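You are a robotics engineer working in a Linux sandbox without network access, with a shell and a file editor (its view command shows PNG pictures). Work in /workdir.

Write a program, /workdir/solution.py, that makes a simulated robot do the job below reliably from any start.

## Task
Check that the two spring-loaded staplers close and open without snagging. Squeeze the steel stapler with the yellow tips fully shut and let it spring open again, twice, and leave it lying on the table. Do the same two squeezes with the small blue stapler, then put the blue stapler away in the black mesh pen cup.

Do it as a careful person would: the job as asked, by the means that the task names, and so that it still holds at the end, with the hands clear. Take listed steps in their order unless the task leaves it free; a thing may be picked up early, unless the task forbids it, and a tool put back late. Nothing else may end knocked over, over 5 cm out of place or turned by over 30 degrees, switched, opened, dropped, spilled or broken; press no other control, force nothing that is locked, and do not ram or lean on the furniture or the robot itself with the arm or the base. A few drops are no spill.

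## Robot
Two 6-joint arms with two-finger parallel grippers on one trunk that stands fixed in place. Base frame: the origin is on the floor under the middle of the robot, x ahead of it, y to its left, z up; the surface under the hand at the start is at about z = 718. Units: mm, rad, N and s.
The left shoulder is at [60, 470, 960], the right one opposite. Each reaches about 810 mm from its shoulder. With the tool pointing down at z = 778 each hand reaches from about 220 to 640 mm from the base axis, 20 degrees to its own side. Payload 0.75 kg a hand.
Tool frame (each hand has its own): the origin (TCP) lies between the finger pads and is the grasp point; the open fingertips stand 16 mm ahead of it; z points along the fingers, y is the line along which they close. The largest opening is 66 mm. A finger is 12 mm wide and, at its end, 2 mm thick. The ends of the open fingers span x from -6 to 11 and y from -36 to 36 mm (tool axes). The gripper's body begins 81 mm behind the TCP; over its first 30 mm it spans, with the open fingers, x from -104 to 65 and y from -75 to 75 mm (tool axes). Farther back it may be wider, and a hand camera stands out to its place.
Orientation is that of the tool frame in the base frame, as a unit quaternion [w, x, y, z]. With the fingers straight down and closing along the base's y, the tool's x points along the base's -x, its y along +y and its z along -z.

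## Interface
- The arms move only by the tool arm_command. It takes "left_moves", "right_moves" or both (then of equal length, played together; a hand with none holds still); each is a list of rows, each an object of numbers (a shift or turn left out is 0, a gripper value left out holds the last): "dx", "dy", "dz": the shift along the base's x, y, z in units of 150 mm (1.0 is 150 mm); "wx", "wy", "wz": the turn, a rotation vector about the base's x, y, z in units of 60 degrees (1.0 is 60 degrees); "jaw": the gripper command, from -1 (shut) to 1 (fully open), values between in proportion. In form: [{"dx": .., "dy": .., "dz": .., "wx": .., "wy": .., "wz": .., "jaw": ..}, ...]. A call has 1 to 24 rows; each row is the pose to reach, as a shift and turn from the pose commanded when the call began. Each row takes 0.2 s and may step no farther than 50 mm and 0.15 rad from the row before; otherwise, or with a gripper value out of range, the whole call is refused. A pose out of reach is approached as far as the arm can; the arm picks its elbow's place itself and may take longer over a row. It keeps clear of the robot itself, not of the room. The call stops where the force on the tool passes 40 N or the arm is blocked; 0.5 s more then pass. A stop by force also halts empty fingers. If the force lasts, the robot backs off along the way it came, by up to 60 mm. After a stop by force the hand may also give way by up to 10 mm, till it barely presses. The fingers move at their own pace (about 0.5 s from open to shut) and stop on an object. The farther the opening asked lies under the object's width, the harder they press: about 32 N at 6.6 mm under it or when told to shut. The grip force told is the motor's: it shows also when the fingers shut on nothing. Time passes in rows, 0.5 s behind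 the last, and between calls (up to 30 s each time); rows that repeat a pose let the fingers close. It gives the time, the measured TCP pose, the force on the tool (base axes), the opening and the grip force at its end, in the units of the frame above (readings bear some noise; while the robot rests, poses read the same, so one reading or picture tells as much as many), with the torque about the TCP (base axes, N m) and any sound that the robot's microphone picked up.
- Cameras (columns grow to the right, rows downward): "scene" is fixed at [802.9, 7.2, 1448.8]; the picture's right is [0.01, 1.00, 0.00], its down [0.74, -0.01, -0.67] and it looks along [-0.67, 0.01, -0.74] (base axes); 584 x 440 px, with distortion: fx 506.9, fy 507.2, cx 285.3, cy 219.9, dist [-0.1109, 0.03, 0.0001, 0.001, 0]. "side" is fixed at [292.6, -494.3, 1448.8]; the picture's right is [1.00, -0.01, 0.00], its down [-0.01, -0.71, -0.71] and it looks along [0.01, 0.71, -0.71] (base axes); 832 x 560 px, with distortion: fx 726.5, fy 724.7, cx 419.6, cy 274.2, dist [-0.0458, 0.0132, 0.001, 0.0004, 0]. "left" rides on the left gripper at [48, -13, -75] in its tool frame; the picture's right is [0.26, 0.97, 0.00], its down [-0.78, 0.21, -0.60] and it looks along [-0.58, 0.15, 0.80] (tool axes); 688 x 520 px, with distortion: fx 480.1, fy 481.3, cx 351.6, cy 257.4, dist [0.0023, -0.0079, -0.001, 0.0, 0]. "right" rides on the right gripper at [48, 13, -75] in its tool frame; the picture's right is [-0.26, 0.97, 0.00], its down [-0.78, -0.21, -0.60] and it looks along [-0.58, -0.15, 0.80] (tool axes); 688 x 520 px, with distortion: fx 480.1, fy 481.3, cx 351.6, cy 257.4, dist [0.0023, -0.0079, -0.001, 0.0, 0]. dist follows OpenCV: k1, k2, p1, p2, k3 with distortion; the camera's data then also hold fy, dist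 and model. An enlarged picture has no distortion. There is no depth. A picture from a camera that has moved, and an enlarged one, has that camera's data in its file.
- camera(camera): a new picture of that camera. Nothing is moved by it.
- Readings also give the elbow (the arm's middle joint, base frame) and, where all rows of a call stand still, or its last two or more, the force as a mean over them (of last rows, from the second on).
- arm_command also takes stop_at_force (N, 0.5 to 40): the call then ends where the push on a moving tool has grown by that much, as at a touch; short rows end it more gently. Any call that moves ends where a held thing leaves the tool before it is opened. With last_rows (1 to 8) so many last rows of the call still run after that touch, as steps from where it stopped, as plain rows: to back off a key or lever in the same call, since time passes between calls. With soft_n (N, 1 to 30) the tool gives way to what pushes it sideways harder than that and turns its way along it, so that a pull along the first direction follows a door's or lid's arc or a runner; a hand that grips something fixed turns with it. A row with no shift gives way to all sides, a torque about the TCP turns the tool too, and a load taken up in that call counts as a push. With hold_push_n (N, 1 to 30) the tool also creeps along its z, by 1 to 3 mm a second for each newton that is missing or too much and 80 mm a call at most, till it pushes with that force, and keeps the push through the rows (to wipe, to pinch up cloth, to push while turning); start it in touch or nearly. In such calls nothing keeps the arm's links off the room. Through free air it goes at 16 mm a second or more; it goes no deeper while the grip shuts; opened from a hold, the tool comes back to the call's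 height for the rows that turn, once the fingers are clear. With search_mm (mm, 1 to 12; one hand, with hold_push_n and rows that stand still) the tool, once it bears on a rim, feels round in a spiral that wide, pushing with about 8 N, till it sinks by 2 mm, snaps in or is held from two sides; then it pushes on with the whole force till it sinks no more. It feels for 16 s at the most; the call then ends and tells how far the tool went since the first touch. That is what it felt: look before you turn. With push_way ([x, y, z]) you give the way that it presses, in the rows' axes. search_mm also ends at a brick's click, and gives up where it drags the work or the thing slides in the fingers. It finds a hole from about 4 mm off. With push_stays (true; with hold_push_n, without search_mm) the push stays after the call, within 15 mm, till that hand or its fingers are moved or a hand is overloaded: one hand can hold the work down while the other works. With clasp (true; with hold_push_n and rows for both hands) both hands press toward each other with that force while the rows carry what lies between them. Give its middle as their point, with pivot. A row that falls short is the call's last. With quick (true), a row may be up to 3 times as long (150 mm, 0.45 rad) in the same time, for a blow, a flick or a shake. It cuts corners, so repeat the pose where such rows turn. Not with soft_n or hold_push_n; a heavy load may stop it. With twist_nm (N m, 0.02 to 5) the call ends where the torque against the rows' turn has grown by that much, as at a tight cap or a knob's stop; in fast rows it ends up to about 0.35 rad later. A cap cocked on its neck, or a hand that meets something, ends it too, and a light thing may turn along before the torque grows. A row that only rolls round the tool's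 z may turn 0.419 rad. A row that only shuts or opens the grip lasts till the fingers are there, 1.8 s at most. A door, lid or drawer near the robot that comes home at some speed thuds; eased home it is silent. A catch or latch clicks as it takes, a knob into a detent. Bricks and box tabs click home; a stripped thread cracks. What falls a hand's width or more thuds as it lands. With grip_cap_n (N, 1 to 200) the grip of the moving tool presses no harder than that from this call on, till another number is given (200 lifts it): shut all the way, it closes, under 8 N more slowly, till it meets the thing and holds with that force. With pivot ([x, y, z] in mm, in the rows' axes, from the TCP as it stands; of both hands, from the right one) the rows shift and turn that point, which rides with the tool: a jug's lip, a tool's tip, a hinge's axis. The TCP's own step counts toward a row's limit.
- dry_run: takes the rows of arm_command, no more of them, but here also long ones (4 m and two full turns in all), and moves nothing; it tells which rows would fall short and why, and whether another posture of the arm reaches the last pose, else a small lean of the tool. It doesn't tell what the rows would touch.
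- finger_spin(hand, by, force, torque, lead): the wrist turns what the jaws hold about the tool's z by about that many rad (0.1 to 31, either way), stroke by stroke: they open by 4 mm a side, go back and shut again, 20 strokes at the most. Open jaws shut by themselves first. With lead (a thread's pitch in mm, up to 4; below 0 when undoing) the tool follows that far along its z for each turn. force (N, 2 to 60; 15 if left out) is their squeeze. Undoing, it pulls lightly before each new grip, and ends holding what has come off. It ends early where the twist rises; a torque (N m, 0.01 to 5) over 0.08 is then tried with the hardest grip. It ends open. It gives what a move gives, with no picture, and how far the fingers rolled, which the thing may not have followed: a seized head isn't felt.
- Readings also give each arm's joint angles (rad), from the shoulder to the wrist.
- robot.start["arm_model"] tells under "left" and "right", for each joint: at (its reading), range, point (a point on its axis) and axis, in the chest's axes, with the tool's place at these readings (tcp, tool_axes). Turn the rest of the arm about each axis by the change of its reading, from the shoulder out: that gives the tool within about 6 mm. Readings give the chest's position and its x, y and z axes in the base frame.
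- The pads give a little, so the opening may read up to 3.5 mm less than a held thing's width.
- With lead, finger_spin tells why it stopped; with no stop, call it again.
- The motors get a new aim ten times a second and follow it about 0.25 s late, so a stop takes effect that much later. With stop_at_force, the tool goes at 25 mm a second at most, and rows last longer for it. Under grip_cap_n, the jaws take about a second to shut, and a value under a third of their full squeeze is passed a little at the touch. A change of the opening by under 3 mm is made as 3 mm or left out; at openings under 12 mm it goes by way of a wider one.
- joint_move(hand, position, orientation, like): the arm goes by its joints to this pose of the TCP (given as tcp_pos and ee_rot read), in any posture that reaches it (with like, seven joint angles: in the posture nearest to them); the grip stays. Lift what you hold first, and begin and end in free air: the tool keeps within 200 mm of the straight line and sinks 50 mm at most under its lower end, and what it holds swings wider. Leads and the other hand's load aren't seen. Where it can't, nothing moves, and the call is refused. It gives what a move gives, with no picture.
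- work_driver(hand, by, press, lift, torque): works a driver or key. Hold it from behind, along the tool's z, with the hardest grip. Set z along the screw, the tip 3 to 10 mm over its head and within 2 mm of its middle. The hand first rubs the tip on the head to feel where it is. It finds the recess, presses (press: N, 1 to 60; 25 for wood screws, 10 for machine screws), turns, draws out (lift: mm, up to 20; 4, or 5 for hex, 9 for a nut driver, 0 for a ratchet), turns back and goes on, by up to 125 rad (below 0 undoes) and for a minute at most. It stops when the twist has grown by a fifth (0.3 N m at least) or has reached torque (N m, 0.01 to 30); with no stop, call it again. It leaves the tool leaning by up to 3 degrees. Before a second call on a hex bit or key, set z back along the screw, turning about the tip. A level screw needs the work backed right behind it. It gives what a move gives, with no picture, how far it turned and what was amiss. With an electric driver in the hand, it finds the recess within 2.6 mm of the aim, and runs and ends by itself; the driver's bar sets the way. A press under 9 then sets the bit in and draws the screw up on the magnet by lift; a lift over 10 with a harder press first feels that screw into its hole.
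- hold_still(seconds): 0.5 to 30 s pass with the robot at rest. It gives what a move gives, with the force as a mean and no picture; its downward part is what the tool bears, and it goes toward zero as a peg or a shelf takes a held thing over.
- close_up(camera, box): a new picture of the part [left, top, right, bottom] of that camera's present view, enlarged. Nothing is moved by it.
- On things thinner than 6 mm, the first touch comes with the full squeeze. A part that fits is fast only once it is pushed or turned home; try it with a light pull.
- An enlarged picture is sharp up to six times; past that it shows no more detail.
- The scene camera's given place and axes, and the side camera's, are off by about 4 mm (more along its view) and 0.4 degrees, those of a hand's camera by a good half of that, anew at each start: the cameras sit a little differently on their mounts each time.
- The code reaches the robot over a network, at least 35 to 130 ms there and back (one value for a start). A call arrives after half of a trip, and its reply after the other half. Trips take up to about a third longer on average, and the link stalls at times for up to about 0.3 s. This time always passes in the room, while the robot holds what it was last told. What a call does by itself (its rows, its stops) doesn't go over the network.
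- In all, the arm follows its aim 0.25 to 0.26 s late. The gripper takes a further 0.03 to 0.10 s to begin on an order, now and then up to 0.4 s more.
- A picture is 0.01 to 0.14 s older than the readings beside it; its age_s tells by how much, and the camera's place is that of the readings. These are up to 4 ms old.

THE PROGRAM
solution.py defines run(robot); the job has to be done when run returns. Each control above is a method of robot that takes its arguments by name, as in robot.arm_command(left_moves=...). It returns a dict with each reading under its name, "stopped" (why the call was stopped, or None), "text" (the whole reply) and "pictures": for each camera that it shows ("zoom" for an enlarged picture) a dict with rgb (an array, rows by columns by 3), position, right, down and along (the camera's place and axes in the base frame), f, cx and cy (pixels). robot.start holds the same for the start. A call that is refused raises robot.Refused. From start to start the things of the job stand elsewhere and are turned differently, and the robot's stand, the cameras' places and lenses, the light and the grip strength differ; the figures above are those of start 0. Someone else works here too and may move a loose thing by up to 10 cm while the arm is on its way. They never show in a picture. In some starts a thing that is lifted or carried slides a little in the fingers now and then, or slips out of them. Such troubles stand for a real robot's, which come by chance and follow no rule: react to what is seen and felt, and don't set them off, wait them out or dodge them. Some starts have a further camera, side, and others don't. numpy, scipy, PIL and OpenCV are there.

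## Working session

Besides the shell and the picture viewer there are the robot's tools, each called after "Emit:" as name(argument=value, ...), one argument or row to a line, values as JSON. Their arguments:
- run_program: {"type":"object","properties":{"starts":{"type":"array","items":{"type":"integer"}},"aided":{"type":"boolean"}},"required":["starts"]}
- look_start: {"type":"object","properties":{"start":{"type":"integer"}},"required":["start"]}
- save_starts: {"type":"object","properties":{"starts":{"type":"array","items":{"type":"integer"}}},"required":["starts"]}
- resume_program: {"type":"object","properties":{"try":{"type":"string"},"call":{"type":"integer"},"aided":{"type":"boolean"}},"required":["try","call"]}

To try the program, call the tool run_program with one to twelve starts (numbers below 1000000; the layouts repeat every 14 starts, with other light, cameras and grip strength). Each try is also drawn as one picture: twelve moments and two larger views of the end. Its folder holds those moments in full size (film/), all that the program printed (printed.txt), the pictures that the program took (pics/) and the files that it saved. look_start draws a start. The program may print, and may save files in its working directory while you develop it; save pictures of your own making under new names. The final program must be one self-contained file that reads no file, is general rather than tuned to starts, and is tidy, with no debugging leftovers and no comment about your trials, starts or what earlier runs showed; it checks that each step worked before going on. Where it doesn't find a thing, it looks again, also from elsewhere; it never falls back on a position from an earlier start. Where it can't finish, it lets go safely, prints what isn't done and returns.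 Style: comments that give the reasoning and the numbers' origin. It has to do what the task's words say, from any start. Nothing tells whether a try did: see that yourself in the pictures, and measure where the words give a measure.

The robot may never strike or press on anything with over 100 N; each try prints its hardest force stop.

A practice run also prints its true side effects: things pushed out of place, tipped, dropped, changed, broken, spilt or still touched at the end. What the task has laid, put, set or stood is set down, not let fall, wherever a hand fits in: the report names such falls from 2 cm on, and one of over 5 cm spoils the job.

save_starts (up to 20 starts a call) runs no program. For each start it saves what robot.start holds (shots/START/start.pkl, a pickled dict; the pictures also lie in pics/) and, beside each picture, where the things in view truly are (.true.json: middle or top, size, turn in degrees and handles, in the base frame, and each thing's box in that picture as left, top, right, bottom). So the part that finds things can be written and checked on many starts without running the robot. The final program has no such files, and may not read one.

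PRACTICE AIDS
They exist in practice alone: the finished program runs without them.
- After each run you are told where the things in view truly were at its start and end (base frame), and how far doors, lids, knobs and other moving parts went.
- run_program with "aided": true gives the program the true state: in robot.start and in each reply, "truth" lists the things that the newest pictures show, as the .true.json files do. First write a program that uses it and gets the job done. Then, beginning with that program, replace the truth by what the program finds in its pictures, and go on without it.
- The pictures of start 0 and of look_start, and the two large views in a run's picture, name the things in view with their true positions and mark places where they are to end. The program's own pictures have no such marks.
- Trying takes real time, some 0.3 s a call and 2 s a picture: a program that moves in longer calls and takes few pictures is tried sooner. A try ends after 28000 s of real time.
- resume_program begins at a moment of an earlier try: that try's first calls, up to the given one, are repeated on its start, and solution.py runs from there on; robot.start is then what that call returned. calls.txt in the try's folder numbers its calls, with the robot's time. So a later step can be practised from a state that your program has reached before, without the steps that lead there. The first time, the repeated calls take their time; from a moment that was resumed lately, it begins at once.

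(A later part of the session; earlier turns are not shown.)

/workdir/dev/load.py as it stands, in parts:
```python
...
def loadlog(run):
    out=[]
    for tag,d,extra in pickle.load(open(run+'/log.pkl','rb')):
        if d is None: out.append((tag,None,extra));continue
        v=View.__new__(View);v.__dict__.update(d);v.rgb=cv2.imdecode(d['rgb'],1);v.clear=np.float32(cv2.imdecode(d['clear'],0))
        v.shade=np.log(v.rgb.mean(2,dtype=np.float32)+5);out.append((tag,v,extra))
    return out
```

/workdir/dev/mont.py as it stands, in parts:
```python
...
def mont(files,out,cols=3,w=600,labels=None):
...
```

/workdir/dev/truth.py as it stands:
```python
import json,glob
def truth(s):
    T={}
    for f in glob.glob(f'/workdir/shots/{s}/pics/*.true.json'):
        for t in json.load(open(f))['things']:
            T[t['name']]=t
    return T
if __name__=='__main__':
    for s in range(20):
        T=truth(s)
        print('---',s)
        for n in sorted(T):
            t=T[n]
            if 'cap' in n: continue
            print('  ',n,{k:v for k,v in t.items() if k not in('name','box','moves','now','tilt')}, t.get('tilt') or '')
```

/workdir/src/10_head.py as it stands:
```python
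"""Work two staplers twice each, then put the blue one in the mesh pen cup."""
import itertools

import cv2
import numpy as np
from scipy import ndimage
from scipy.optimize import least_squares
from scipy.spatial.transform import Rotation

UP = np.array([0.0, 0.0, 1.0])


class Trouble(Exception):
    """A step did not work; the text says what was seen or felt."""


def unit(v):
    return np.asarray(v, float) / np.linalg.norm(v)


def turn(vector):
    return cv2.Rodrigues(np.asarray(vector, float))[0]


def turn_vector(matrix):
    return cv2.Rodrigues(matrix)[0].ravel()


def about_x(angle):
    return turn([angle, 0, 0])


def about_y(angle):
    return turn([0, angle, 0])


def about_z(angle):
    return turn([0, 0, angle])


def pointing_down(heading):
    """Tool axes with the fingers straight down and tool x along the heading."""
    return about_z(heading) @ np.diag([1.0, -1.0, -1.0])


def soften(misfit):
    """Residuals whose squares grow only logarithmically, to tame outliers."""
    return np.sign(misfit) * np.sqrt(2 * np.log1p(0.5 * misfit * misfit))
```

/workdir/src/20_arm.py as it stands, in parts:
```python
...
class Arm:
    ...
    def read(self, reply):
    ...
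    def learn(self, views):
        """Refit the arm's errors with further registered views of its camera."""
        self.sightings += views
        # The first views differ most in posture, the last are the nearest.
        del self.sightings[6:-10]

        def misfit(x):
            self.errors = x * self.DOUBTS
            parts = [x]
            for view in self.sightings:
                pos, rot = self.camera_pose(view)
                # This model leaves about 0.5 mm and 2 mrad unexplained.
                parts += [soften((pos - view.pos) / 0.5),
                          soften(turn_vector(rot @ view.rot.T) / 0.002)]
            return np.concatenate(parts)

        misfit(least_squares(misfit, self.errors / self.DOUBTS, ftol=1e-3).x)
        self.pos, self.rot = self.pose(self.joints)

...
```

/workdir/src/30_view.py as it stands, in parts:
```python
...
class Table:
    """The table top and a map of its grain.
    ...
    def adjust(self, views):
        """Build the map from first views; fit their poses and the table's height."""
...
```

```bash
cd /workdir && cat src/30_view.py && cat dev/dbg.py dev/load.py dev/mont.py && cat /tmp/t3.py
```

```text
# --------------------------------------------------------------------------
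# Pictures, and their registration on the table's grain
# --------------------------------------------------------------------------

# A finger's outline, measured in enlarged pictures of the hand. Per line:
# tool z, x from and to, and y of the inner and outer face beyond half the
# opening. The inner faces lean back, so the fingers grip with their tips.
FINGER = np.array([[16, -4, 9, 0, 2], [-6, -11, 14, 2.5, 12], [-32, -20, 20, 5.5, 24],
                   [-44, -25, 30, 7, 27], [-70, -25, 30, 8, 28]], float)


def finger_corners(sections, opening, side):
    return np.array([[x, side * (opening / 2 + y), z]
                     for z, x0, x1, y0, y1 in sections
                     for x in (x0, x1) for y in (y0, y1)])


def sample(image, pixels):
    """Image values at an array of (column, row); 0 outside the image."""
    flat = np.asarray(pixels, np.float32).reshape(-1, pixels.shape[-2], 2)
    values = cv2.remap(image, flat, None, cv2.INTER_LINEAR)
    return values.reshape(pixels.shape[:-1] + image.shape[2:])


def blur(image, sigma):
    return cv2.GaussianBlur(np.asarray(image, np.float32), (0, 0), sigma)


def fill_hull(image, pixels, value):
    hull = cv2.convexHull(np.clip(pixels * 16, -1e6, 1e6).round().astype(np.int32))
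    cv2.fillConvexPoly(image, hull, value, shift=4)


class View:
    """A picture without lens distortion, and the pose of its camera."""

    def __init__(self, picture, arm=None):
        self.lens = np.array([[picture["f"], 0, picture["cx"]],
                              [0, picture.get("fy", picture["f"]), picture["cy"]],
                              [0, 0, 1]], float)
        self.rgb = np.ascontiguousarray(picture["rgb"], np.uint8)
        if "dist" in picture:
            self.rgb = cv2.undistort(self.rgb, self.lens,
                                     np.array(picture["dist"], float))
        # The logarithm makes contrasts independent of the light's strength.
        self.shade = np.log(self.rgb.mean(2, dtype=np.float32) + 5)
        self.pos = np.array(picture["position"], float)
        axes = np.array([picture["right"], picture["down"], picture["along"]], float)
        self.rot = Rotation.from_matrix(axes.T).as_matrix()
        self.told = self.pos, self.rot
        # Stated doubt of the told pose, as (mm, rad).
        self.doubt = (4.0, 0.06) if arm else (5.0, 0.007)
        # 1 where the picture shows the room and not the camera's own fingers.
        self.clear = np.zeros(self.shade.shape, np.float32)
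        self.clear[2:-2, 2:-2] = 1
        if arm:
            tcp, tool = arm.told
            self.joints = arm.joints
            self.mount = (self.pos - tcp) @ tool, tool.T @ self.rot
            for side, k in itertools.product((-1, 1), range(len(FINGER) - 1)):
                corners = finger_corners(FINGER[k:k + 2], arm.width, side)
                # Grown by 3.5 mm for the doubt of the camera's mount.
                corners = (corners[:, None] + 3.5 * np.r_[np.eye(3), -np.eye(3)])
                corners = tcp + corners.reshape(-1, 3) @ tool.T
                fill_hull(self.clear, self.project(corners), 0)
            self.pos, self.rot = arm.camera_pose(self)

    def project(self, points):
        v = (points - self.pos) @ (self.rot @ self.lens.T)
        return v[..., :2] / np.maximum(v[..., 2:], 1.0)

    def rays(self, pixels):
        v = np.concatenate([pixels, np.ones_like(pixels[..., :1])], -1)
        return v @ (self.rot @ np.linalg.inv(self.lens)).T

    def at_height(self, pixels, z):
        rays = self.rays(np.asarray(pixels, float))
        return self.pos + rays * (z - self.pos[2]) / np.minimum(rays[..., 2:], -1e-3)

    def pixels_per_mm(self, point):
        return self.lens[0, 0] / max((point - self.pos) @ self.rot[:, 2], 30.0)

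    @property
    def error(self):
        """Pose minus told pose: shift and turn, in units of their doubts."""
        return np.r_[(self.pos - self.told[0]) / self.doubt[0],
                     turn_vector(self.rot @ self.told[1].T) / self.doubt[1]]

    @error.setter
    def error(self, value):
        self.pos = self.told[0] + value[:3] * self.doubt[0]
        self.rot = turn(value[3:] * self.doubt[1]) @ self.told[1]


# The part of the table that the arms can work on (x and y, from and to).
AREA = np.array([[160.0, -480.0], [840.0, 480.0]])


def grid(cell, z, area=AREA):
    x, y = np.meshgrid(*(np.arange(*span, cell) for span in area.T), indexing="ij")
    return np.stack([x, y, np.full_like(x, z)], -1)


class Table:
    """The table top and a map of its grain.

    A hand's camera truly looks 2 to 6 degrees from where it is read, which is
    centimetres on the table. Matching each picture to the map gives its true
    pose, and with it that of the fingers, in the frame the things are found in.
    """

    COARSE, FINE = 2.0, 1.0  # mm a map cell; the veins are 1 to 2 mm wide

    def __init__(self):
        self.z = 718.0  # the stated rough height, until adjust() measures it
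        self.maps = {}

    def grain(self, view, cell):
        """The view's grain seen from above at unit contrast, and its weight."""
        points = grid(cell, self.z)
        pixels = view.project(points)
        # Smooth near views down to the map's resolution before sampling.
        fineness = view.lens[0, 0] * cell / (1.3 * (view.pos[2] - self.z))
        shade = sample(blur(view.shade, max(0.3, 0.4 * fineness)), pixels)
        seen = cv2.erode(np.float32(sample(view.clear, pixels) > 0.99), None)
        detail = (blur(shade * seen, 1.0) / (blur(seen, 1.0) + 1e-6)
                  - blur(shade * seen, 4.0) / (blur(seen, 4.0) + 1e-6)) * seen
        detail /= np.sqrt(blur(detail * detail, 5.0) + 2e-5)
        rays = view.pos - points
        steepness = rays[..., 2] / np.linalg.norm(rays, axis=-1)
        return detail, np.float32(seen * steepness ** 2)

    def add(self, view):
        for cell in (self.COARSE, self.FINE):
            detail, weight = self.grain(view, cell)
            total, weights = self.maps.get(cell, (0, 0))
            self.maps[cell] = total + detail * weight, weights + weight

    def matches(self, grain, other, cell, reach, most):
        """Table points of patches of one grain, and where the other shows them."""
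        (detail, weight), (reference, known) = grain, other
        half, reach = 12, int(reach / cell)
        usable = cv2.blur(np.float32((weight > 0) & (known > 0)), (25, 25),
                          borderType=cv2.BORDER_CONSTANT) > 0.97
        stride = max(8, int(np.sqrt(usable.sum() / most)))
        reference = np.pad(reference, reach)
        pairs = []
        for i, j in np.argwhere(usable[::stride, ::stride]) * stride:
            window = reference[i - half:i + half + 2 * reach + 1,
                               j - half:j + half + 2 * reach + 1]
            patch = detail[i - half:i + half + 1, j - half:j + half + 1]
            score = cv2.matchTemplate(window, patch, cv2.TM_CCOEFF_NORMED)
            _, best, _, (v, u) = cv2.minMaxLoc(score)
            if best > 0.5 and 0 < u < 2 * reach and 0 < v < 2 * reach:
                # A parabola through the peak gives the fraction of a cell.
                low = np.array([score[u - 1, v], score[u, v - 1]])
                high = np.array([score[u + 1, v], score[u, v + 1]])
                part = 0.5 * (high - low) / (2 * best - low - high + 1e-6)
                pairs.append([(i, j), part + (i + u - reach, j + v - reach)])
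        pairs = AREA[0] + cell * np.reshape(pairs, (-1, 2, 2))
        return np.insert(pairs, 2, self.z, axis=2).transpose(1, 0, 2)

    def register(self, view):
        """Correct the view's pose by the map. False leaves it as it was."""
        first = view.error
        # 6 degrees on a slanting ray shift it by a fifth of the camera's height.
        wide = min(0.2 * (view.pos[2] - self.z) + 10, 70)
        for cell, reach, slack in ((self.COARSE, wide, 3.0), (self.FINE, 8, 1.2)):
            total, weights = self.maps[cell]
            here, there = self.matches(self.grain(view, cell),
                                       (total / (weights + 1e-6), weights),
                                       cell, reach, 250)
            agree = np.zeros(len(here), bool)
            if len(here) >= 10:
                agree = cv2.findHomography(here[:, :2], there[:, :2],
                                           cv2.RANSAC, slack)[1].ravel() > 0
            # Any 4 patches fit a homography; 10 don't by chance.
            found = agree.sum() >= 10
            if found:
                pixels, there = view.project(here[agree]), there[agree]

                def misfit(error):
                    view.error = error
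                    # Patches match to about 0.3 mm.
                    off = (view.at_height(pixels, self.z) - there)[:, :2] / 0.3
                    return np.r_[soften(off).ravel(), error]

                view.error = least_squares(misfit, view.error).x
                found = np.abs(view.error).max() < 5
                view.dbg = (len(here), int(agree.sum()), round(float(np.median(np.linalg.norm(view.at_height(pixels, self.z) - there, axis=1))), 2))  #DBG
            if not found:
                view.error = first
        return found

    def adjust(self, views):
        """Build the map from first views; fit their poses and the table's height."""
        self.add(views[0])
        linked = views[:1]
        for view in views[1:] * 2:  # twice, as a later view may bridge a gap
            if view not in linked and self.register(view):
                self.add(view)
                linked.append(view)
        grains = [self.grain(view, self.FINE) for view in linked]
        ties = []
        for a, b in itertools.combinations(range(len(linked)), 2):
            here, there = self.matches(grains[a], grains[b], self.FINE, 4, 120)
            if len(here) >= 10:
                ties.append((linked[a], linked[a].project(here),
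                             linked[b], linked[b].project(there)))
        rough = self.z

        def misfit(x):
            self.z = rough + 10 * x[0]  # the stand's height varies by 1 cm
            for view, error in zip(linked, x[1:].reshape(-1, 6)):
                view.error = error
            # Measured against the cameras' height, so that shrinking the
            # whole scene gains nothing; patches match to 1/1000 of it.
            height = np.mean([view.pos[2] for view in linked]) - self.z
            return np.concatenate([x] + [
                soften((a.at_height(u, self.z) - b.at_height(v, self.z))[:, :2]
                       * 1000 / height).ravel() for a, u, b, v in ties])

        first = np.concatenate([[0]] + [view.error for view in linked])
        misfit(least_squares(misfit, first, max_nfev=15).x)
        self.maps = {}
        for view in linked:
            self.add(view)
        return linked


import pickle
np.set_printoptions(precision=1,suppress=True,linewidth=160)
LOG=[]
def dbg_reply(arm,reply):
    odd=[l for l in reply['text'].split('\n') if not l.startswith(('left_','right_','chest','clock','left joints','right joints','stops so far'))]
    if odd: print('   !!',reply['clock'],arm.name,odd,arm.force,round(arm.stretch(arm.pos,arm.rot)))
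def dbg_save(): pickle.dump(LOG,open('log.pkl','wb'))
def dbg_view(v,tag,extra=None):
    d={k:x for k,x in v.__dict__.items() if k not in('shade','rgb','clear') and not k.startswith('_')}
    d['rgb']=cv2.imencode('.png',v.rgb)[1];d['clear']=cv2.imencode('.png',np.uint8(v.clear))[1]
    LOG.append((tag,d,extra))
import sys,glob,pickle,time,types
sys.path.insert(0,'/workdir/dev')
for f in sorted(glob.glob('/workdir/src/*.py')): exec(compile(open(f).read(),f,'exec'))
from mont import mont
from truth import truth
np.set_printoptions(precision=1,suppress=True,linewidth=170)
def fake(pos,rot,width,name='right'): return types.SimpleNamespace(pos=pos,rot=rot,width=width,name=name)
def startviews(s):
    S=pickle.load(open(f'/workdir/shots/{s}/start.pkl','rb'));V=[]
    for c in ['scene','side','left','right']:
        a=None
        if c in('left','right'):
            w,x,y,z=S[c+'_ee_rot'];a=fake(np.array(S[c+'_tcp_pos']),Rotation.from_quat([x,y,z,w]).as_matrix(),66,c)
        if c in S['pictures']: V.append(View(S['pictures'][c],a))
    return V
def mkarm(s,name):
    S=pickle.load(open(f'/workdir/shots/{s}/start.pkl','rb'))
    a=Arm.__new__(Arm);a.name=name;a.side=1 if name=='left' else -1;a.shoulder=np.array([60,470*a.side,960.]);a.read(S);return a
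def loadlog(run):
    out=[]
    for tag,d,extra in pickle.load(open(run+'/log.pkl','rb')):
        if d is None: out.append((tag,None,extra));continue
        v=View.__new__(View);v.__dict__.update(d);v.rgb=cv2.imdecode(d['rgb'],1);v.clear=np.float32(cv2.imdecode(d['clear'],0))
        v.shade=np.log(v.rgb.mean(2,dtype=np.float32)+5);out.append((tag,v,extra))
    return out
import sys,cv2,numpy as np,os
def mont(files,out,cols=3,w=600,labels=None):
    ims=[]
    for i,f in enumerate(files):
        im=cv2.imread(f) if isinstance(f,str) else f
        h=int(w*0.756);k=min(w/im.shape[1],h/im.shape[0])
        im=cv2.resize(im,None,fx=k,fy=k,interpolation=cv2.INTER_AREA if k<1 else cv2.INTER_CUBIC)
        c=np.zeros((h,w,3),np.uint8);c[:min(h,im.shape[0]),:min(w,im.shape[1])]=im[:h,:w]
        t=labels[i] if labels else (f.replace('runs/','').replace('/pics','') if isinstance(f,str) else '')
        cv2.putText(c,t,(4,16),0,.5,(0,255,255),1);ims.append(c)
    while len(ims)%cols: ims.append(ims[0]*0)
    cv2.imwrite(out,np.vstack([np.hstack(ims[i:i+cols]) for i in range(0,len(ims),cols)]))
if __name__=='__main__':
    mont(sys.argv[4:],sys.argv[1],int(sys.argv[2]),int(sys.argv[3]))
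SURVEY=[((340,130,1000),90,.15),((470,190,990),30,.1),((460,150,990),175,.05),((330,330,1000),120,-.25)]
def run(robot):
    T={t['name']:t for t in robot.start['truth']}
    arms=[Arm(robot,'left'),Arm(robot,'right')]
    V={a:[View(robot.start['pictures'][a.name],a)] for a in arms}
    def go(a,p,r): return a.follow(a.swing_path(a.joints,p,r))
    def sp(a,s): return np.array(s[0])*[1,a.side,1.],pointing_down(np.radians(s[1])*a.side)@about_y(s[2])
    def pic(a): return View(robot.camera(camera=a.name)['pictures'][a.name],a)
    go(arms[1],*sp(arms[1],SURVEY[-1]))
    for a in arms:
        for s in SURVEY:
            assert a.reaches(*sp(a,s));go(a,*sp(a,s));V[a].append(pic(a))
    F=[View(robot.camera(camera=c)['pictures'][c]) for c in('scene','side') if c in robot.start['pictures']]
    tb=Table();lk=tb.adjust(F+V[arms[0]]+V[arms[1]])
    for v in F: dbg_view(v,'fixed')
    for a in arms:
        for v in V[a]: dbg_view(v,'survey',v in lk)
        a.learn([v for v in V[a] if v in lk]);print(len(lk),a.name,np.degrees(a.errors[:6]),a.errors[6:9],a.errors[12].round(4),a.errors[13:16])
    LOG.append(('z',None,tb.z));print(tb.z,T['steel stapler']['foot_top_z'])
    for a,n in zip(arms,['steel stapler','small blue stapler']):
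        h=np.array(T[n+' arm']['handles'][0]);yaw=np.radians(T[n]['yaw']);k=0
        out=unit((h-a.shoulder)*[1,1,0])
        for dy in (np.pi/2,-np.pi/2,0,np.pi):
            r=turn(np.cross(out,UP)*.25)@pointing_down(yaw+dy);p=h-r@(TIP+[-.36*95,0,95])
            if not a.reaches(p,r) or k>=2 or p[0]<260: continue
            go(a,p+[0,0,30],r);a.line(p,r);v=pic(a);p0=v.pos;ok=tb.register(v);k+=1
            print(n,a.pos-p,ok,getattr(v,'dbg',0),v.pos-p0);dbg_view(v,n,ok)
            if ok:a.learn([v])
            a.line(p+[0,0,30],r)
        print(a.errors[13:16]);LOG.append(('errors',None,a.errors))
        go(a,*sp(a,SURVEY[-1]))
    dbg_save()
```

```bash
cd /workdir && cp /tmp/t3.py dev/t3.py && cat src/*.py dev/dbg.py dev/t3.py > solution.py && cat dev/truth.py && python3 -c "
import json
for t in json.load(open('shots/0/pics/000_scene.true.json')) if isinstance(json.load(open('shots/0/pics/000_scene.true.json')),list) else json.load(open('shots/0/pics/000_scene.true.json')).items(): print(t)
" | cut -c1-600
```

```text
import json,glob
def truth(s):
    T={}
    for f in glob.glob(f'/workdir/shots/{s}/pics/*.true.json'):
        for t in json.load(open(f))['things']:
            T[t['name']]=t
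    return T
if __name__=='__main__':
    for s in range(20):
        T=truth(s)
        print('---',s)
        for n in sorted(T):
            t=T[n]
            if 'cap' in n: continue
            print('  ',n,{k:v for k,v in t.items() if k not in('name','box','moves','now','tilt')}, t.get('tilt') or '')
('time_s', 0.0)
('things', [{'name': 'steel stapler arm', 'centre': [370.0, 119.0, 743.0], 'handles': [[373.0, 89.0, 758.0]], 'moves': 'turns', 'axis': [1.0, 0.1, 0.0], 'pivot': [366.0, 159.0, 733.0], 'now': -0.0, 'shut_open': [0.0, 13.0], 'box': [329, 305, 384, 318]}, {'name': 'small blue stapler arm', 'centre': [346.0, -30.0, 739.0], 'handles': [[355.0, -43.0, 751.0]], 'moves': 'turns', 'axis': [0.82, 0.57, 0.0], 'pivot': [332.0, -10.0, 733.0], 'now': -0.0, 'shut_open': [0.0, 13.0], 'box': [245, 289, 281, 311]}, {'name': 'small blue stapler', 'centre': [346.0, -30.0, 728.0], 'size': [61.0, 21.0, 21.0], 'yaw
```

Emit:
run_program(
  starts=[1,2,3,4,5,6,7],
  aided=true,
)

```text
start 1: the program ran to its end; ended at 96 s after 44 calls; force stops 0; side effects: none; picture: runs/012_start1/film.png
truly, at the start (base frame, mm): steel stapler arm middle [431.0, 138.0, 736.0], turned to -0.0 degrees (shut 0.0, open 13.0); small blue stapler arm middle [533.0, -109.0, 732.0], turned to -0.0 degrees (shut 0.0, open 13.0); small blue stapler middle [533.0, -109.0, 722.0], turned -146.0 degrees; black mesh pen cup middle [629.0, -66.0, 758.0], turned 15.0 degrees; steel stapler middle [431.0, 138.0, 722.0], turned -85.0 degrees; white fluted cup middle [526.0, 260.0, 750.0], turned -85.0 degrees; tiny off-white bottle cap middle [710.0, 145.0, 754.0], turned -85.0 degrees
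truly, at the end (base frame, mm): steel stapler arm middle [431.0, 138.0, 736.0], turned to -0.0 degrees (shut 0.0, open 13.0); small blue stapler arm middle [533.0, -109.0, 732.0], turned to -0.0 degrees (shut 0.0, open 13.0); small blue stapler middle [533.0, -109.0, 722.0], turned -146.0 degrees; black mesh pen cup middle [629.0, -66.0, 758.0], turned 15.0 degrees; white fluted cup middle [526.0, 260.0, 750.0], turned -85.0 degrees; steel stapler middle [431.0, 138.0, 722.0], turned -85.0 degrees; teaspoon middle [562.0, -489.0, 719.0], turned -79.0 degrees; kettle base middle [639.0, -312.0, 726.0], turned -85.0 degrees; small purple bottle cap middle [644.0, -151.0, 775.0], turned -85.0 degrees
truly, parts that move: steel stapler arm turns from 0 (shut) to 13 (open) degrees: -0 at the start, -0 to -0 on the way, -0 at the end; small blue stapler arm turns from 0 (shut) to 13 (open) degrees: -0 at the start, -0 to -0 on the way, -0 at the end
11 left [ 0.4 -0.7  0.7 -1.   1.7  2.3] [ 0.4  0.7 -0.1] 0.0067 [-1.6  1.3 -0.3]
11 right [ 0.8  0.  -0.3 -0.4  1.3 -0.1] [ 4.1 -4.8 -7.8] 0.0032 [ 0.3 -0.4 -1.1]
709.5886066034591 [712.0, 732.0]
steel stapler [-1.1  0.  -0. ] True (168, 129, 0.48) [3.9 3.1 1.5]
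steel stapler [-0.1 -0.  -1. ] True (209, 173, 0.41) [0.2 2.2 0.4]
[-2.   1.3 -2.5]
small blue stapler [-0.7 -1.1 -2. ] True (188, 154, 0.38) [0.5 1.2 0.9]
small blue stapler [-0.1  1.   0.7] True (161, 124, 0.41) [-1.4 -1.7 -1.4]
[ 0.  -2.   0.7]

start 2: the program ran to its end; ended at 93 s after 45 calls; force stops 0; side effects: none; picture: runs/012_start2/film.png
truly, at the start (base frame, mm): steel stapler arm middle [442.0, 63.0, 742.0], turned to -0.0 degrees (shut 0.0, open 13.0); small blue stapler arm middle [352.0, -209.0, 738.0], turned to -0.0 degrees (shut 0.0, open 13.0); small blue stapler middle [353.0, -209.0, 727.0], turned 26.0 degrees; black mesh pen cup middle [501.0, -122.0, 767.0], turned 100.0 degrees; small purple bottle cap middle [415.0, -242.0, 779.0], turned -97.0 degrees; steel stapler middle [442.0, 63.0, 727.0], turned -97.0 degrees; tiny off-white bottle cap middle [540.0, 35.0, 758.0], turned -97.0 degrees; small purple bottle middle [415.0, -242.0, 749.0], turned -97.0 degrees; tiny off-white bottle middle [540.0, 35.0, 739.0], turned -97.0 degrees; white fluted cup middle [560.0, 164.0, 753.0], turned -97.0 degrees
truly, at the end (base frame, mm): steel stapler arm middle [442.0, 63.0, 742.0], turned to -0.0 degrees (shut 0.0, open 13.0); small blue stapler arm middle [352.0, -209.0, 738.0], turned to -0.0 degrees (shut 0.0, open 13.0); small blue stapler middle [353.0, -209.0, 727.0], turned 26.0 degrees; black mesh pen cup middle [501.0, -122.0, 767.0], turned 100.0 degrees; small purple bottle cap middle [415.0, -242.0, 779.0], turned -97.0 degrees; small purple bottle middle [415.0, -242.0, 749.0], turned -97.0 degrees; kettle base middle [555.0, -420.0, 729.0], turned -97.0 degrees; white fluted cup middle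 [560.0, 164.0, 753.0], turned -97.0 degrees; steel stapler middle [442.0, 63.0, 727.0], turned -97.0 degrees; teaspoon middle [443.0, -577.0, 723.0], turned -91.0 degrees; tiny off-white bottle cap middle [540.0, 35.0, 758.0], turned -97.0 degrees
truly, parts that move: steel stapler arm turns from 0 (shut) to 13 (open) degrees: -0 at the start, -0 to -0 on the way, -0 at the end; small blue stapler arm turns from 0 (shut) to 13 (open) degrees: -0 at the start, -0 to -0 on the way, -0 at the end
4 left [-0. -0. -0.  0.  0.  0.] [ 0.  -0.   0.2] 0.0001 [ 0. -0. -0.]
4 right [0. 0. 0. 0. 0. 0.] [0. 0. 0.] 0.0 [0. 0. 0.]
718.0851172266621 [716.0, 737.0]
steel stapler [ 0.5 -2.2  5.2] True (121, 93, 0.5) [ -6.8 -15.8  -0. ]
steel stapler [-0.3 -0.4  2.5] True (151, 87, 0.45) [ 1.7 -3.5 -4.9]
[-0.2 -0.   1.4]
small blue stapler [1.3 1.6 3.1] True (39, 23, 6.6) [0. 0. 0.]
small blue stapler [-0.3 -1.3 -1. ] False (140, 40, 26.65) [0. 0. 0.]
[0. 0. 0.]

start 3: the program ran to its end; ended at 94 s after 44 calls; force stops 0; side effects: none; picture: runs/012_start3/film.png
truly, at the start (base frame, mm): steel stapler arm middle [371.0, 118.0, 749.0], turned to -0.0 degrees (shut 0.0, open 13.0); small blue stapler arm middle [330.0, -47.0, 745.0], turned to -0.0 degrees (shut 0.0, open 13.0); small blue stapler middle [330.0, -47.0, 734.0], turned 61.0 degrees; black mesh pen cup middle [546.0, -45.0, 772.0], turned -64.0 degrees; steel stapler middle [372.0, 118.0, 734.0], turned -96.0 degrees; small purple bottle cap middle [536.0, -207.0, 791.0], turned -96.0 degrees; white fluted cup middle [488.0, 221.0, 761.0], turned -96.0 degrees; small purple bottle middle [536.0, -207.0, 759.0], turned -96.0 degrees; kettle base middle [491.0, -363.0, 737.0], turned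 -96.0 degrees; tiny off-white bottle cap middle [656.0, 72.0, 769.0], turned -96.0 degrees; tiny off-white bottle middle [656.0, 72.0, 748.0], turned -96.0 degrees
truly, at the end (base frame, mm): steel stapler arm middle [371.0, 118.0, 749.0], turned to -0.0 degrees (shut 0.0, open 13.0); small blue stapler arm middle [330.0, -47.0, 745.0], turned to -0.0 degrees (shut 0.0, open 13.0); small blue stapler middle [330.0, -47.0, 734.0], turned 61.0 degrees; black mesh pen cup middle [546.0, -45.0, 772.0], turned -64.0 degrees; white fluted cup middle [488.0, 221.0, 761.0], turned -96.0 degrees; kettle base middle [491.0, -363.0, 737.0], turned -96.0 degrees; small purple bottle cap middle [536.0, -207.0, 791.0], turned -96.0 degrees; small purple bottle middle [536.0, -207.0, 759.0], turned -96.0 degrees; teaspoon middle [381.0, -522.0, 730.0], turned -90.0 degrees; steel stapler middle [372.0, 118.0, 734.0], turned -96.0 degrees; lid middle [570.0, -658.0, 877.0], turned -111.0 degrees; sponge middle [419.0, -652.0, 740.0]
truly, parts that move: steel stapler arm turns from 0 (shut) to 13 (open) degrees: -0 at the start, -0 to -0 on the way, -0 at the end; small blue stapler arm turns from 0 (shut) to 13 (open) degrees: -0 at the start, -0 to -0 on the way, -0 at the end
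12 left [-0.   0.7 -0.1 -0.6  1.8  0.5] [ 0.   2.2 -2.2] 0.0111 [-0.1 -1.6 -2.1]
12 right [-0.   0.4 -0.8  0.2  1.4 -0.1] [ 1.9  1.6 -3.8] -0.003 [ 0.1 -0.1  0.6]
722.3330352002669 [724.0, 744.0]
steel stapler [ 0.2 -0.1  0.4] True (185, 113, 0.56) [8.4 2.8 4.9]
steel stapler [-0.8 -0.1  1.5] True (116, 32, 0.55) [ 3.4 -0.5 -0.6]
[-0.  -2.  -3.8]
small blue stapler [0.1 1.7 0.2] True (178, 147, 0.33) [0.2 1.2 0.1]
small blue stapler [ 1.1 -0.1 -0.2] True (210, 115, 0.55) [ 3.2 -2.5 -1.4]
[ 0.4  0.2 -0.4]

start 4: the program ran to its end; ended at 83 s after 42 calls; force stops 0; side effects: none; picture: runs/012_start4/film.png
truly, at the start (base frame, mm): steel stapler arm middle [478.0, 141.0, 747.0], turned to -0.0 degrees (shut 0.0, open 13.0); small blue stapler arm middle [306.0, -53.0, 743.0], turned to -0.0 degrees (shut 0.0, open 13.0); small blue stapler middle [306.0, -53.0, 732.0], turned 157.0 degrees; black mesh pen cup middle [570.0, 25.0, 770.0], turned -74.0 degrees; small purple bottle cap middle [402.0, -160.0, 791.0], turned -94.0 degrees; small purple bottle middle [402.0, -160.0, 759.0], turned -94.0 degrees; tiny off-white bottle cap middle [513.0, 123.0, 768.0], turned -94.0 degrees; steel stapler middle [478.0, 141.0, 732.0], turned -94.0 degrees; tiny off-white bottle middle [513.0, 123.0, 747.0], turned -94.0 degrees; white fluted cup middle [592.0, 247.0, 759.0], turned -94.0 degrees
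truly, at the end (base frame, mm): steel stapler arm middle [478.0, 141.0, 747.0], turned to -0.0 degrees (shut 0.0, open 13.0); small blue stapler arm middle [306.0, -53.0, 743.0], turned to -0.0 degrees (shut 0.0, open 13.0); small blue stapler middle [306.0, -53.0, 732.0], turned 157.0 degrees; black mesh pen cup middle [570.0, 25.0, 770.0], turned -74.0 degrees; small purple bottle cap middle [402.0, -160.0, 791.0], turned -94.0 degrees; small purple bottle middle [402.0, -160.0, 759.0], turned -94.0 degrees; tiny off-white bottle cap middle [513.0, 123.0, 768.0], turned -94.0 degrees; steel stapler middle [478.0, 141.0, 732.0], turned -94.0 degrees; white fluted cup middle [592.0, 247.0, 759.0], turned -94.0 degrees; teaspoon middle [509.0, -499.0, 729.0], turned -88.0 degrees; tiny off-white bottle middle [513.0, 123.0, 747.0], turned -94.0 degrees; kettle base middle [614.0, -336.0, 736.0], turned -94.0 degrees
truly, parts that move: steel stapler arm turns from 0 (shut) to 13 (open) degrees: -0 at the start, -0 to -0 on the way, -0 at the end; small blue stapler arm turns from 0 (shut) to 13 (open) degrees: -0 at the start, -0 to -0 on the way, -0 at the end; table cutlery drawer slides from 0 (shut) to 280 (open) mm: 0 at the start, 0 to 0 on the way, 0 at the end
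4 left [ 0.1 -0.1 -0.2 -4.6 -0.8  3.7] [ 2.5  4.3 -1.2] -0.0002 [0.5 0.7 0. ]
4 right [ 0.3 -0.9  0.3 -0.  -3.5 -0.3] [-6.4 -0.3 -3.5] -0.0055 [0.7 1.  0.4]
720.5482164654096 [722.0, 743.0]
steel stapler [-0.5 -0.5  0.1] True (144, 117, 0.43) [-4.2 10.9 -4.6]
steel stapler [-0.4 -0.3  1.1] True (200, 171, 0.46) [5.3 1.6 1.3]
[-6.5  0.4  0.4]
small blue stapler [0.4 0.4 0.8] True (98, 54, 0.57) [-0.3  2.4 -1.4]
small blue stapler [ 0.9 -0.9  0.5] True (109, 85, 0.31) [-3.2  4.  -1.2]
[-0.1 -2.  -0.1]

start 5: the program ran to its end; ended at 85 s after 42 calls; force stops 0; side effects: none; picture: runs/012_start5/film.png
truly, at the start (base frame, mm): steel stapler arm middle [444.0, 147.0, 750.0], turned to -0.0 degrees (shut 0.0, open 13.0); small blue stapler arm middle [280.0, -93.0, 746.0], turned to -0.0 degrees (shut 0.0, open 13.0); small blue stapler middle [280.0, -93.0, 735.0], turned -97.0 degrees; black mesh pen cup middle [515.0, -34.0, 775.0], turned -37.0 degrees; small purple bottle cap middle [396.0, -158.0, 788.0], turned -91.0 degrees; small purple bottle middle [396.0, -158.0, 758.0], turned -91.0 degrees; tiny off-white bottle cap middle [491.0, 131.0, 767.0], turned -91.0 degrees; steel stapler middle [444.0, 147.0, 735.0], turned -91.0 degrees; tiny off-white bottle middle [491.0, 131.0, 747.0], turned -91.0 degrees; white fluted cup middle [551.0, 260.0, 761.0], turned -91.0 degrees; kettle base middle [606.0, -321.0, 737.0], turned -91.0 degrees
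truly, at the end (base frame, mm): steel stapler arm middle [444.0, 147.0, 750.0], turned to -0.0 degrees (shut 0.0, open 13.0); small blue stapler arm middle [280.0, -93.0, 746.0], turned to -0.0 degrees (shut 0.0, open 13.0); small blue stapler middle [280.0, -93.0, 735.0], turned -97.0 degrees; black mesh pen cup middle [515.0, -34.0, 775.0], turned -37.0 degrees; small purple bottle cap middle [396.0, -158.0, 788.0], turned -91.0 degrees; small purple bottle middle [396.0, -158.0, 758.0], turned -91.0 degrees; white fluted cup middle [551.0, 260.0, 761.0], turned -91.0 degrees; tiny off-white bottle cap middle [491.0, 131.0, 767.0], turned -91.0 degrees; steel stapler middle [444.0, 147.0, 735.0], turned -91.0 degrees; tiny off-white bottle middle [491.0, 131.0, 747.0], turned -91.0 degrees; teaspoon middle [510.0, -490.0, 731.0], turned -85.0 degrees; kettle base middle [606.0, -321.0, 737.0], turned -91.0 degrees
truly, parts that move: steel stapler arm turns from 0 (shut) to 13 (open) degrees: -0 at the start, -0 to -0 on the way, -0 at the end; small blue stapler arm turns from 0 (shut) to 13 (open) degrees: -0 at the start, -0 to -0 on the way, -0 at the end
2 left [0. 0. 0. 0. 0. 0.] [0. 0. 0.] 0.0 [0. 0. 0.]
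2 right [0. 0. 0. 0. 0. 0.] [0. 0. 0.] 0.0 [0. 0. 0.]
719.4292452352153 [724.0, 746.0]
steel stapler [ 2.  -4.6  6.2] False (160, 95, 28.81) [0. 0. 0.]
steel stapler [0.1 0.6 2.2] False (148, 113, 28.48) [0. 0. 0.]
[0. 0. 0.]
small blue stapler [-2.5 -3.2 -4. ] False (44, 21, 16.36) [0. 0. 0.]
small blue stapler [-1.7  0.3  0.5] False (158, 54, 16.67) [0. 0. 0.]
[0. 0. 0.]

start 6: the program ran to its end; ended at 94 s after 44 calls; force stops 0; side effects: none; picture: runs/012_start6/film.png
truly, at the start (base frame, mm): steel stapler arm middle [439.0, 157.0, 747.0], turned to -0.0 degrees (shut 0.0, open 13.0); small blue stapler arm middle [460.0, -95.0, 743.0], turned to -0.0 degrees (shut 0.0, open 13.0); small blue stapler middle [461.0, -95.0, 733.0], turned -7.0 degrees; black mesh pen cup middle [604.0, 47.0, 769.0], turned -118.0 degrees; steel stapler middle [439.0, 157.0, 733.0], turned -86.0 degrees; small purple bottle cap middle [625.0, -142.0, 784.0], turned -87.0 degrees; white fluted cup middle [538.0, 274.0, 760.0], turned -87.0 degrees; small purple bottle middle [625.0, -142.0, 755.0], turned -87.0 degrees; kettle base middle [636.0, -301.0, 736.0], turned -87.0 degrees; tiny off-white bottle cap middle [699.0, 153.0, 764.0], turned -87.0 degrees; teaspoon middle [554.0, -476.0, 730.0], turned -81.0 degrees
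truly, at the end (base frame, mm): steel stapler arm middle [439.0, 157.0, 747.0], turned to -0.0 degrees (shut 0.0, open 13.0); small blue stapler arm middle [460.0, -95.0, 743.0], turned to -0.0 degrees (shut 0.0, open 13.0); small blue stapler middle [461.0, -95.0, 733.0], turned -7.0 degrees; black mesh pen cup middle [604.0, 47.0, 769.0], turned -118.0 degrees; white fluted cup middle [538.0, 274.0, 760.0], turned -87.0 degrees; steel stapler middle [439.0, 157.0, 733.0], turned -86.0 degrees; teaspoon middle [554.0, -476.0, 730.0], turned -81.0 degrees; kettle base middle [636.0, -301.0, 736.0], turned -87.0 degrees; small purple bottle cap middle [625.0, -142.0, 784.0], turned -87.0 degrees; small purple bottle middle [625.0, -142.0, 755.0], turned -87.0 degrees
truly, parts that move: steel stapler arm turns from 0 (shut) to 13 (open) degrees: -0 at the start, -0 to -0 on the way, -0 at the end; small blue stapler arm turns from 0 (shut) to 13 (open) degrees: -0 at the start, -0 to -0 on the way, -0 at the end
6 left [ 0.3  0.2  0.1 -1.  -0.2  1.3] [-1.   1.3  2. ] 0.0018 [-0.1 -1.3 -0.1]
6 right [0. 0. 0. 0. 0. 0.] [0. 0. 0.] 0.0 [0. 0. 0.]
722.1216842974649 [723.0, 743.0]
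steel stapler [ 1.3 -0.9  1.5] True (158, 67, 0.52) [0.3 2.3 0.4]
steel stapler [-1.1  0.1  0.4] True (209, 151, 0.54) [ 1.4 -1.4  1.4]
[-0.  -2.4 -0.3]
small blue stapler [-2.9 -0.7 -0.7] False (103, 57, 14.37) [0. 0. 0.]
small blue stapler [-1.5 -1.3 -3.1] False (146, 81, 21.74) [0. 0. 0.]
[0. 0. 0.]

start 7: the program ran to its end; ended at 102 s after 45 calls; force stops 0; side effects: none; picture: runs/012_start7/film.png
truly, at the start (base frame, mm): steel stapler arm middle [382.0, 115.0, 750.0], turned to -0.0 degrees (shut 0.0, open 13.0); small blue stapler arm middle [275.0, -166.0, 746.0], turned to -0.0 degrees (shut 0.0, open 13.0); small blue stapler middle [275.0, -167.0, 734.0], turned -26.0 degrees; black mesh pen cup middle [595.0, -69.0, 774.0], turned 131.0 degrees; small purple bottle cap middle [445.0, -187.0, 795.0], turned -86.0 degrees; small purple bottle middle [445.0, -187.0, 761.0], turned -86.0 degrees; steel stapler middle [382.0, 115.0, 734.0], turned -86.0 degrees; tiny off-white bottle cap middle [516.0, 108.0, 772.0], turned -86.0 degrees; tiny off-white bottle middle [516.0, 108.0, 750.0], turned -86.0 degrees; white fluted cup middle [479.0, 236.0, 761.0], turned -86.0 degrees; kettle base middle [582.0, -339.0, 737.0], turned -86.0 degrees
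truly, at the end (base frame, mm): steel stapler arm middle [382.0, 115.0, 750.0], turned to -0.0 degrees (shut 0.0, open 13.0); small blue stapler arm middle [275.0, -166.0, 746.0], turned to -0.0 degrees (shut 0.0, open 13.0); small blue stapler middle [275.0, -167.0, 734.0], turned -26.0 degrees; black mesh pen cup middle [595.0, -69.0, 774.0], turned 131.0 degrees; small purple bottle cap middle [445.0, -187.0, 795.0], turned -86.0 degrees; white fluted cup middle [479.0, 236.0, 761.0], turned -86.0 degrees; small purple bottle middle [445.0, -187.0, 761.0], turned -86.0 degrees; steel stapler middle [382.0, 115.0, 734.0], turned -86.0 degrees; tiny off-white bottle cap middle [516.0, 108.0, 772.0], turned -86.0 degrees; kettle base middle [582.0, -339.0, 737.0], turned -86.0 degrees; teaspoon middle [501.0, -514.0, 731.0], turned -80.0 degrees; tiny off-white bottle middle [516.0, 108.0, 750.0], turned -86.0 degrees
truly, parts that move: steel stapler arm turns from 0 (shut) to 13 (open) degrees: -0 at the start, -0 to -0 on the way, -0 at the end; small blue stapler arm turns from 0 (shut) to 13 (open) degrees: -0 at the start, -0 to -0 on the way, -0 at the end
12 left [ 0.1  0.5 -0.1 -0.7 -0.1  1.8] [0.  0.9 1.4] -0.0016 [-2.7  0.   0.2]
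12 right [ 0.2  0.7  0.7  0.1 -1.3 -0.2] [-1.5 -2.   9.1] -0.0033 [-1.1 -0.9  0. ]
722.2525135718848 [724.0, 745.0]
steel stapler [ 2.3 -2.8  4.2] True (189, 166, 0.34) [-1.2 -0.3  0.5]
steel stapler [-0.4 -0.7  1.6] True (220, 200, 0.31) [ 1.4  0.7 -0.7]
[-3.4  1.   1.3]
small blue stapler [ 0.1 -5.1 -1.7] True (173, 88, 0.55) [ 2.7  5.  -5. ]
small blue stapler [ 0.1 -0.2 -1.5] True (203, 159, 0.34) [-0.  -1.6 -3.7]
[-0.9  0.7  1.4]
```

```bash
cd /workdir && cat > /tmp/a.py <<'E'
exec(open('dev/load.py').read())
ims=[];lab=[]
for s in (2,5):
    L=loadlog(f'runs/012_start{s}')
    for i,(tag,v,e) in enumerate(L):
        if v is not None and i in (0,1,2,3,4,8): ims.append(v.rgb[...,::-1]);lab.append(f'{s} {tag} {e}')
mont(ims,'/tmp/m.png',4,450,lab)
E
python3 /tmp/a.py
```

```text
(no output)
```

View /tmp/m.png

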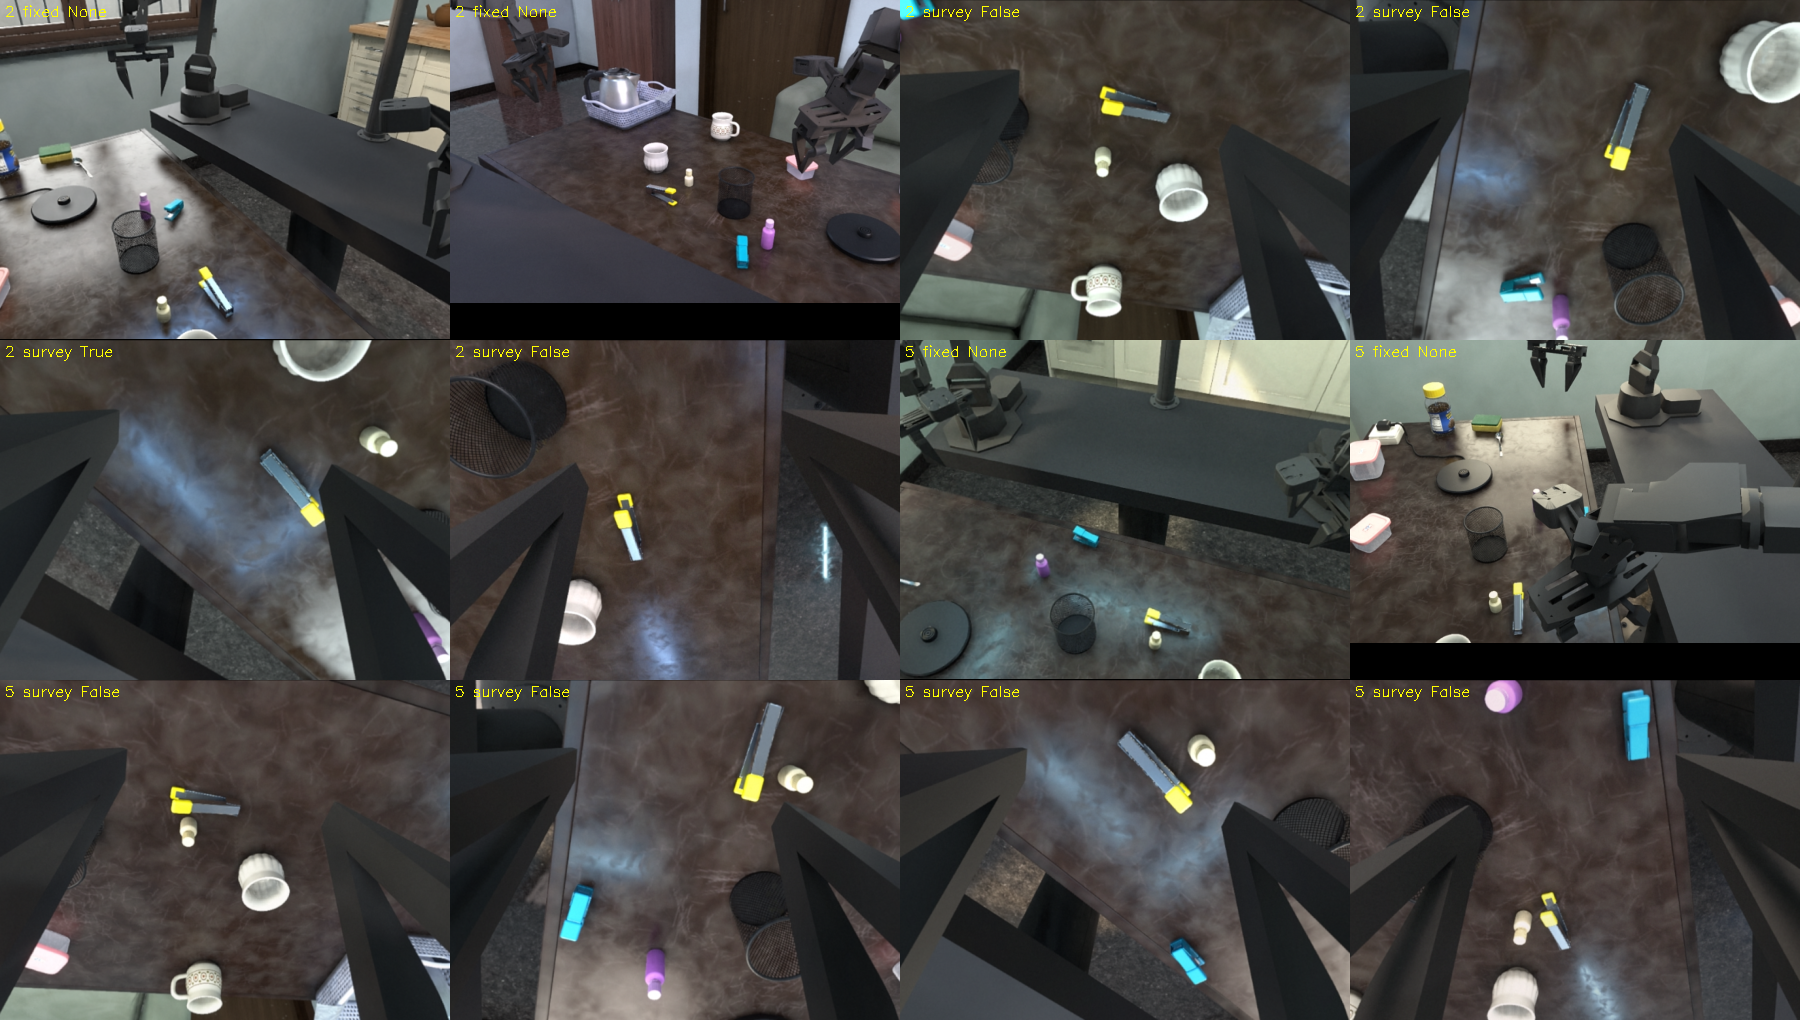

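```bash
cd /workdir && python3 - <<'E'
import re
p='src/10_head.py';s=open(p).read()
s=s.rstrip('\n')+'''


def fit(misfit, first, **options):
    """Least squares from a first guess whose numbers are doubtful by about 1.

    The last call of misfit is at the optimum, so it may keep that as its state.
    """
    # Solving for the change gives the solver a first step of size 1.
    best = first + least_squares(lambda change: misfit(first + change),
                                 np.zeros(len(first)), **options).x
    return best, misfit(best)


'''
open(p,'w').write(s)
p='src/20_arm.py';s=open(p).read()
s=s.replace("misfit(least_squares(misfit, self.errors / self.DOUBTS, ftol=1e-3).x)","fit(misfit, self.errors / self.DOUBTS, ftol=1e-4)")
open(p,'w').write(s)
p='src/30_view.py';s=open(p).read()
s=s.replace("view.error = least_squares(misfit, view.error).x\n","fit(misfit, view.error)\n")
s=s.replace("misfit(least_squares(misfit, first, max_nfev=15).x)","fit(misfit, first, max_nfev=15)")
open(p,'w').write(s)
E
cat > /tmp/a.py <<'E'
exec(open('dev/load.py').read())
for s in range(1,8):
    L=loadlog(f'runs/012_start{s}')
    V=[v for t,v,e in L if t in('fixed','survey')]
    for v in V: v.pos,v.rot=v.told
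    t0=time.time();tb=Table();lk=tb.adjust(V)
    print(s,len(lk),len(V),round(tb.z,1),truth(s)['steel stapler']['foot_top_z'][0],round(time.time()-t0,1),[getattr(v,'dbg',0) for v in V])
E
python3 /tmp/a.py
```

```text
1 12 12 711.6 712.0 8.3 [0, (157, 105, 0.51), (201, 169, 0.5), (149, 112, 0.4), (152, 129, 0.39), (206, 182, 0.35), (145, 114, 0.48), (183, 146, 0.52), (229, 210, 0.29), (192, 174, 0.19), (218, 203, 0.3), (198, 173, 0.36)]
2 12 12 717.4 716.0 7.6 [0, (91, 55, 0.48), (201, 166, 0.46), (148, 107, 0.31), (161, 133, 0.35), (220, 193, 0.31), (188, 160, 0.35), (214, 185, 0.37), (187, 159, 0.35), (162, 144, 0.26), (221, 209, 0.24), (182, 133, 0.32)]
3 12 12 723.6 724.0 7.7 [0, (145, 108, 0.54), (183, 171, 0.37), (209, 173, 0.31), (215, 187, 0.37), (235, 211, 0.27), (163, 138, 0.38), (213, 195, 0.31), (228, 212, 0.22), (242, 214, 0.19), (203, 196, 0.17), (185, 151, 0.28)]
4 12 12 722.5 722.0 8.0 [0, (158, 123, 0.45), (195, 168, 0.44), (113, 73, 0.4), (105, 65, 0.5), (213, 190, 0.42), (176, 146, 0.45), (205, 187, 0.3), (162, 135, 0.39), (137, 126, 0.36), (235, 224, 0.21), (140, 118, 0.32)]
5 12 12 723.7 724.0 7.6 [0, (71, 44, 0.53), (233, 213, 0.34), (167, 133, 0.47), (152, 123, 0.38), (246, 215, 0.27), (173, 141, 0.36), (203, 190, 0.35), (186, 164, 0.29), (163, 143, 0.23), (246, 232, 0.17), (184, 148, 0.31)]
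6 12 12 721.5 723.0 7.7 [0, (162, 135, 0.35), (210, 188, 0.28), (186, 152, 0.29), (149, 133, 0.27), (216, 204, 0.26), (170, 144, 0.3), (155, 123, 0.34), (229, 215, 0.29), (180, 164, 0.25), (213, 197, 0.22), (177, 152, 0.32)]
7 12 12 723.6 724.0 8.9 [0, (117, 61, 0.63), (197, 165, 0.45), (183, 145, 0.35), (165, 127, 0.31), (234, 214, 0.35), (142, 114, 0.36), (168, 135, 0.32), (222, 196, 0.25), (234, 202, 0.24), (235, 212, 0.2), (162, 115, 0.27)]
```

```bash
cd /workdir && cat src/*.py dev/dbg.py dev/t3.py > solution.py
```

```text
(no output)
```

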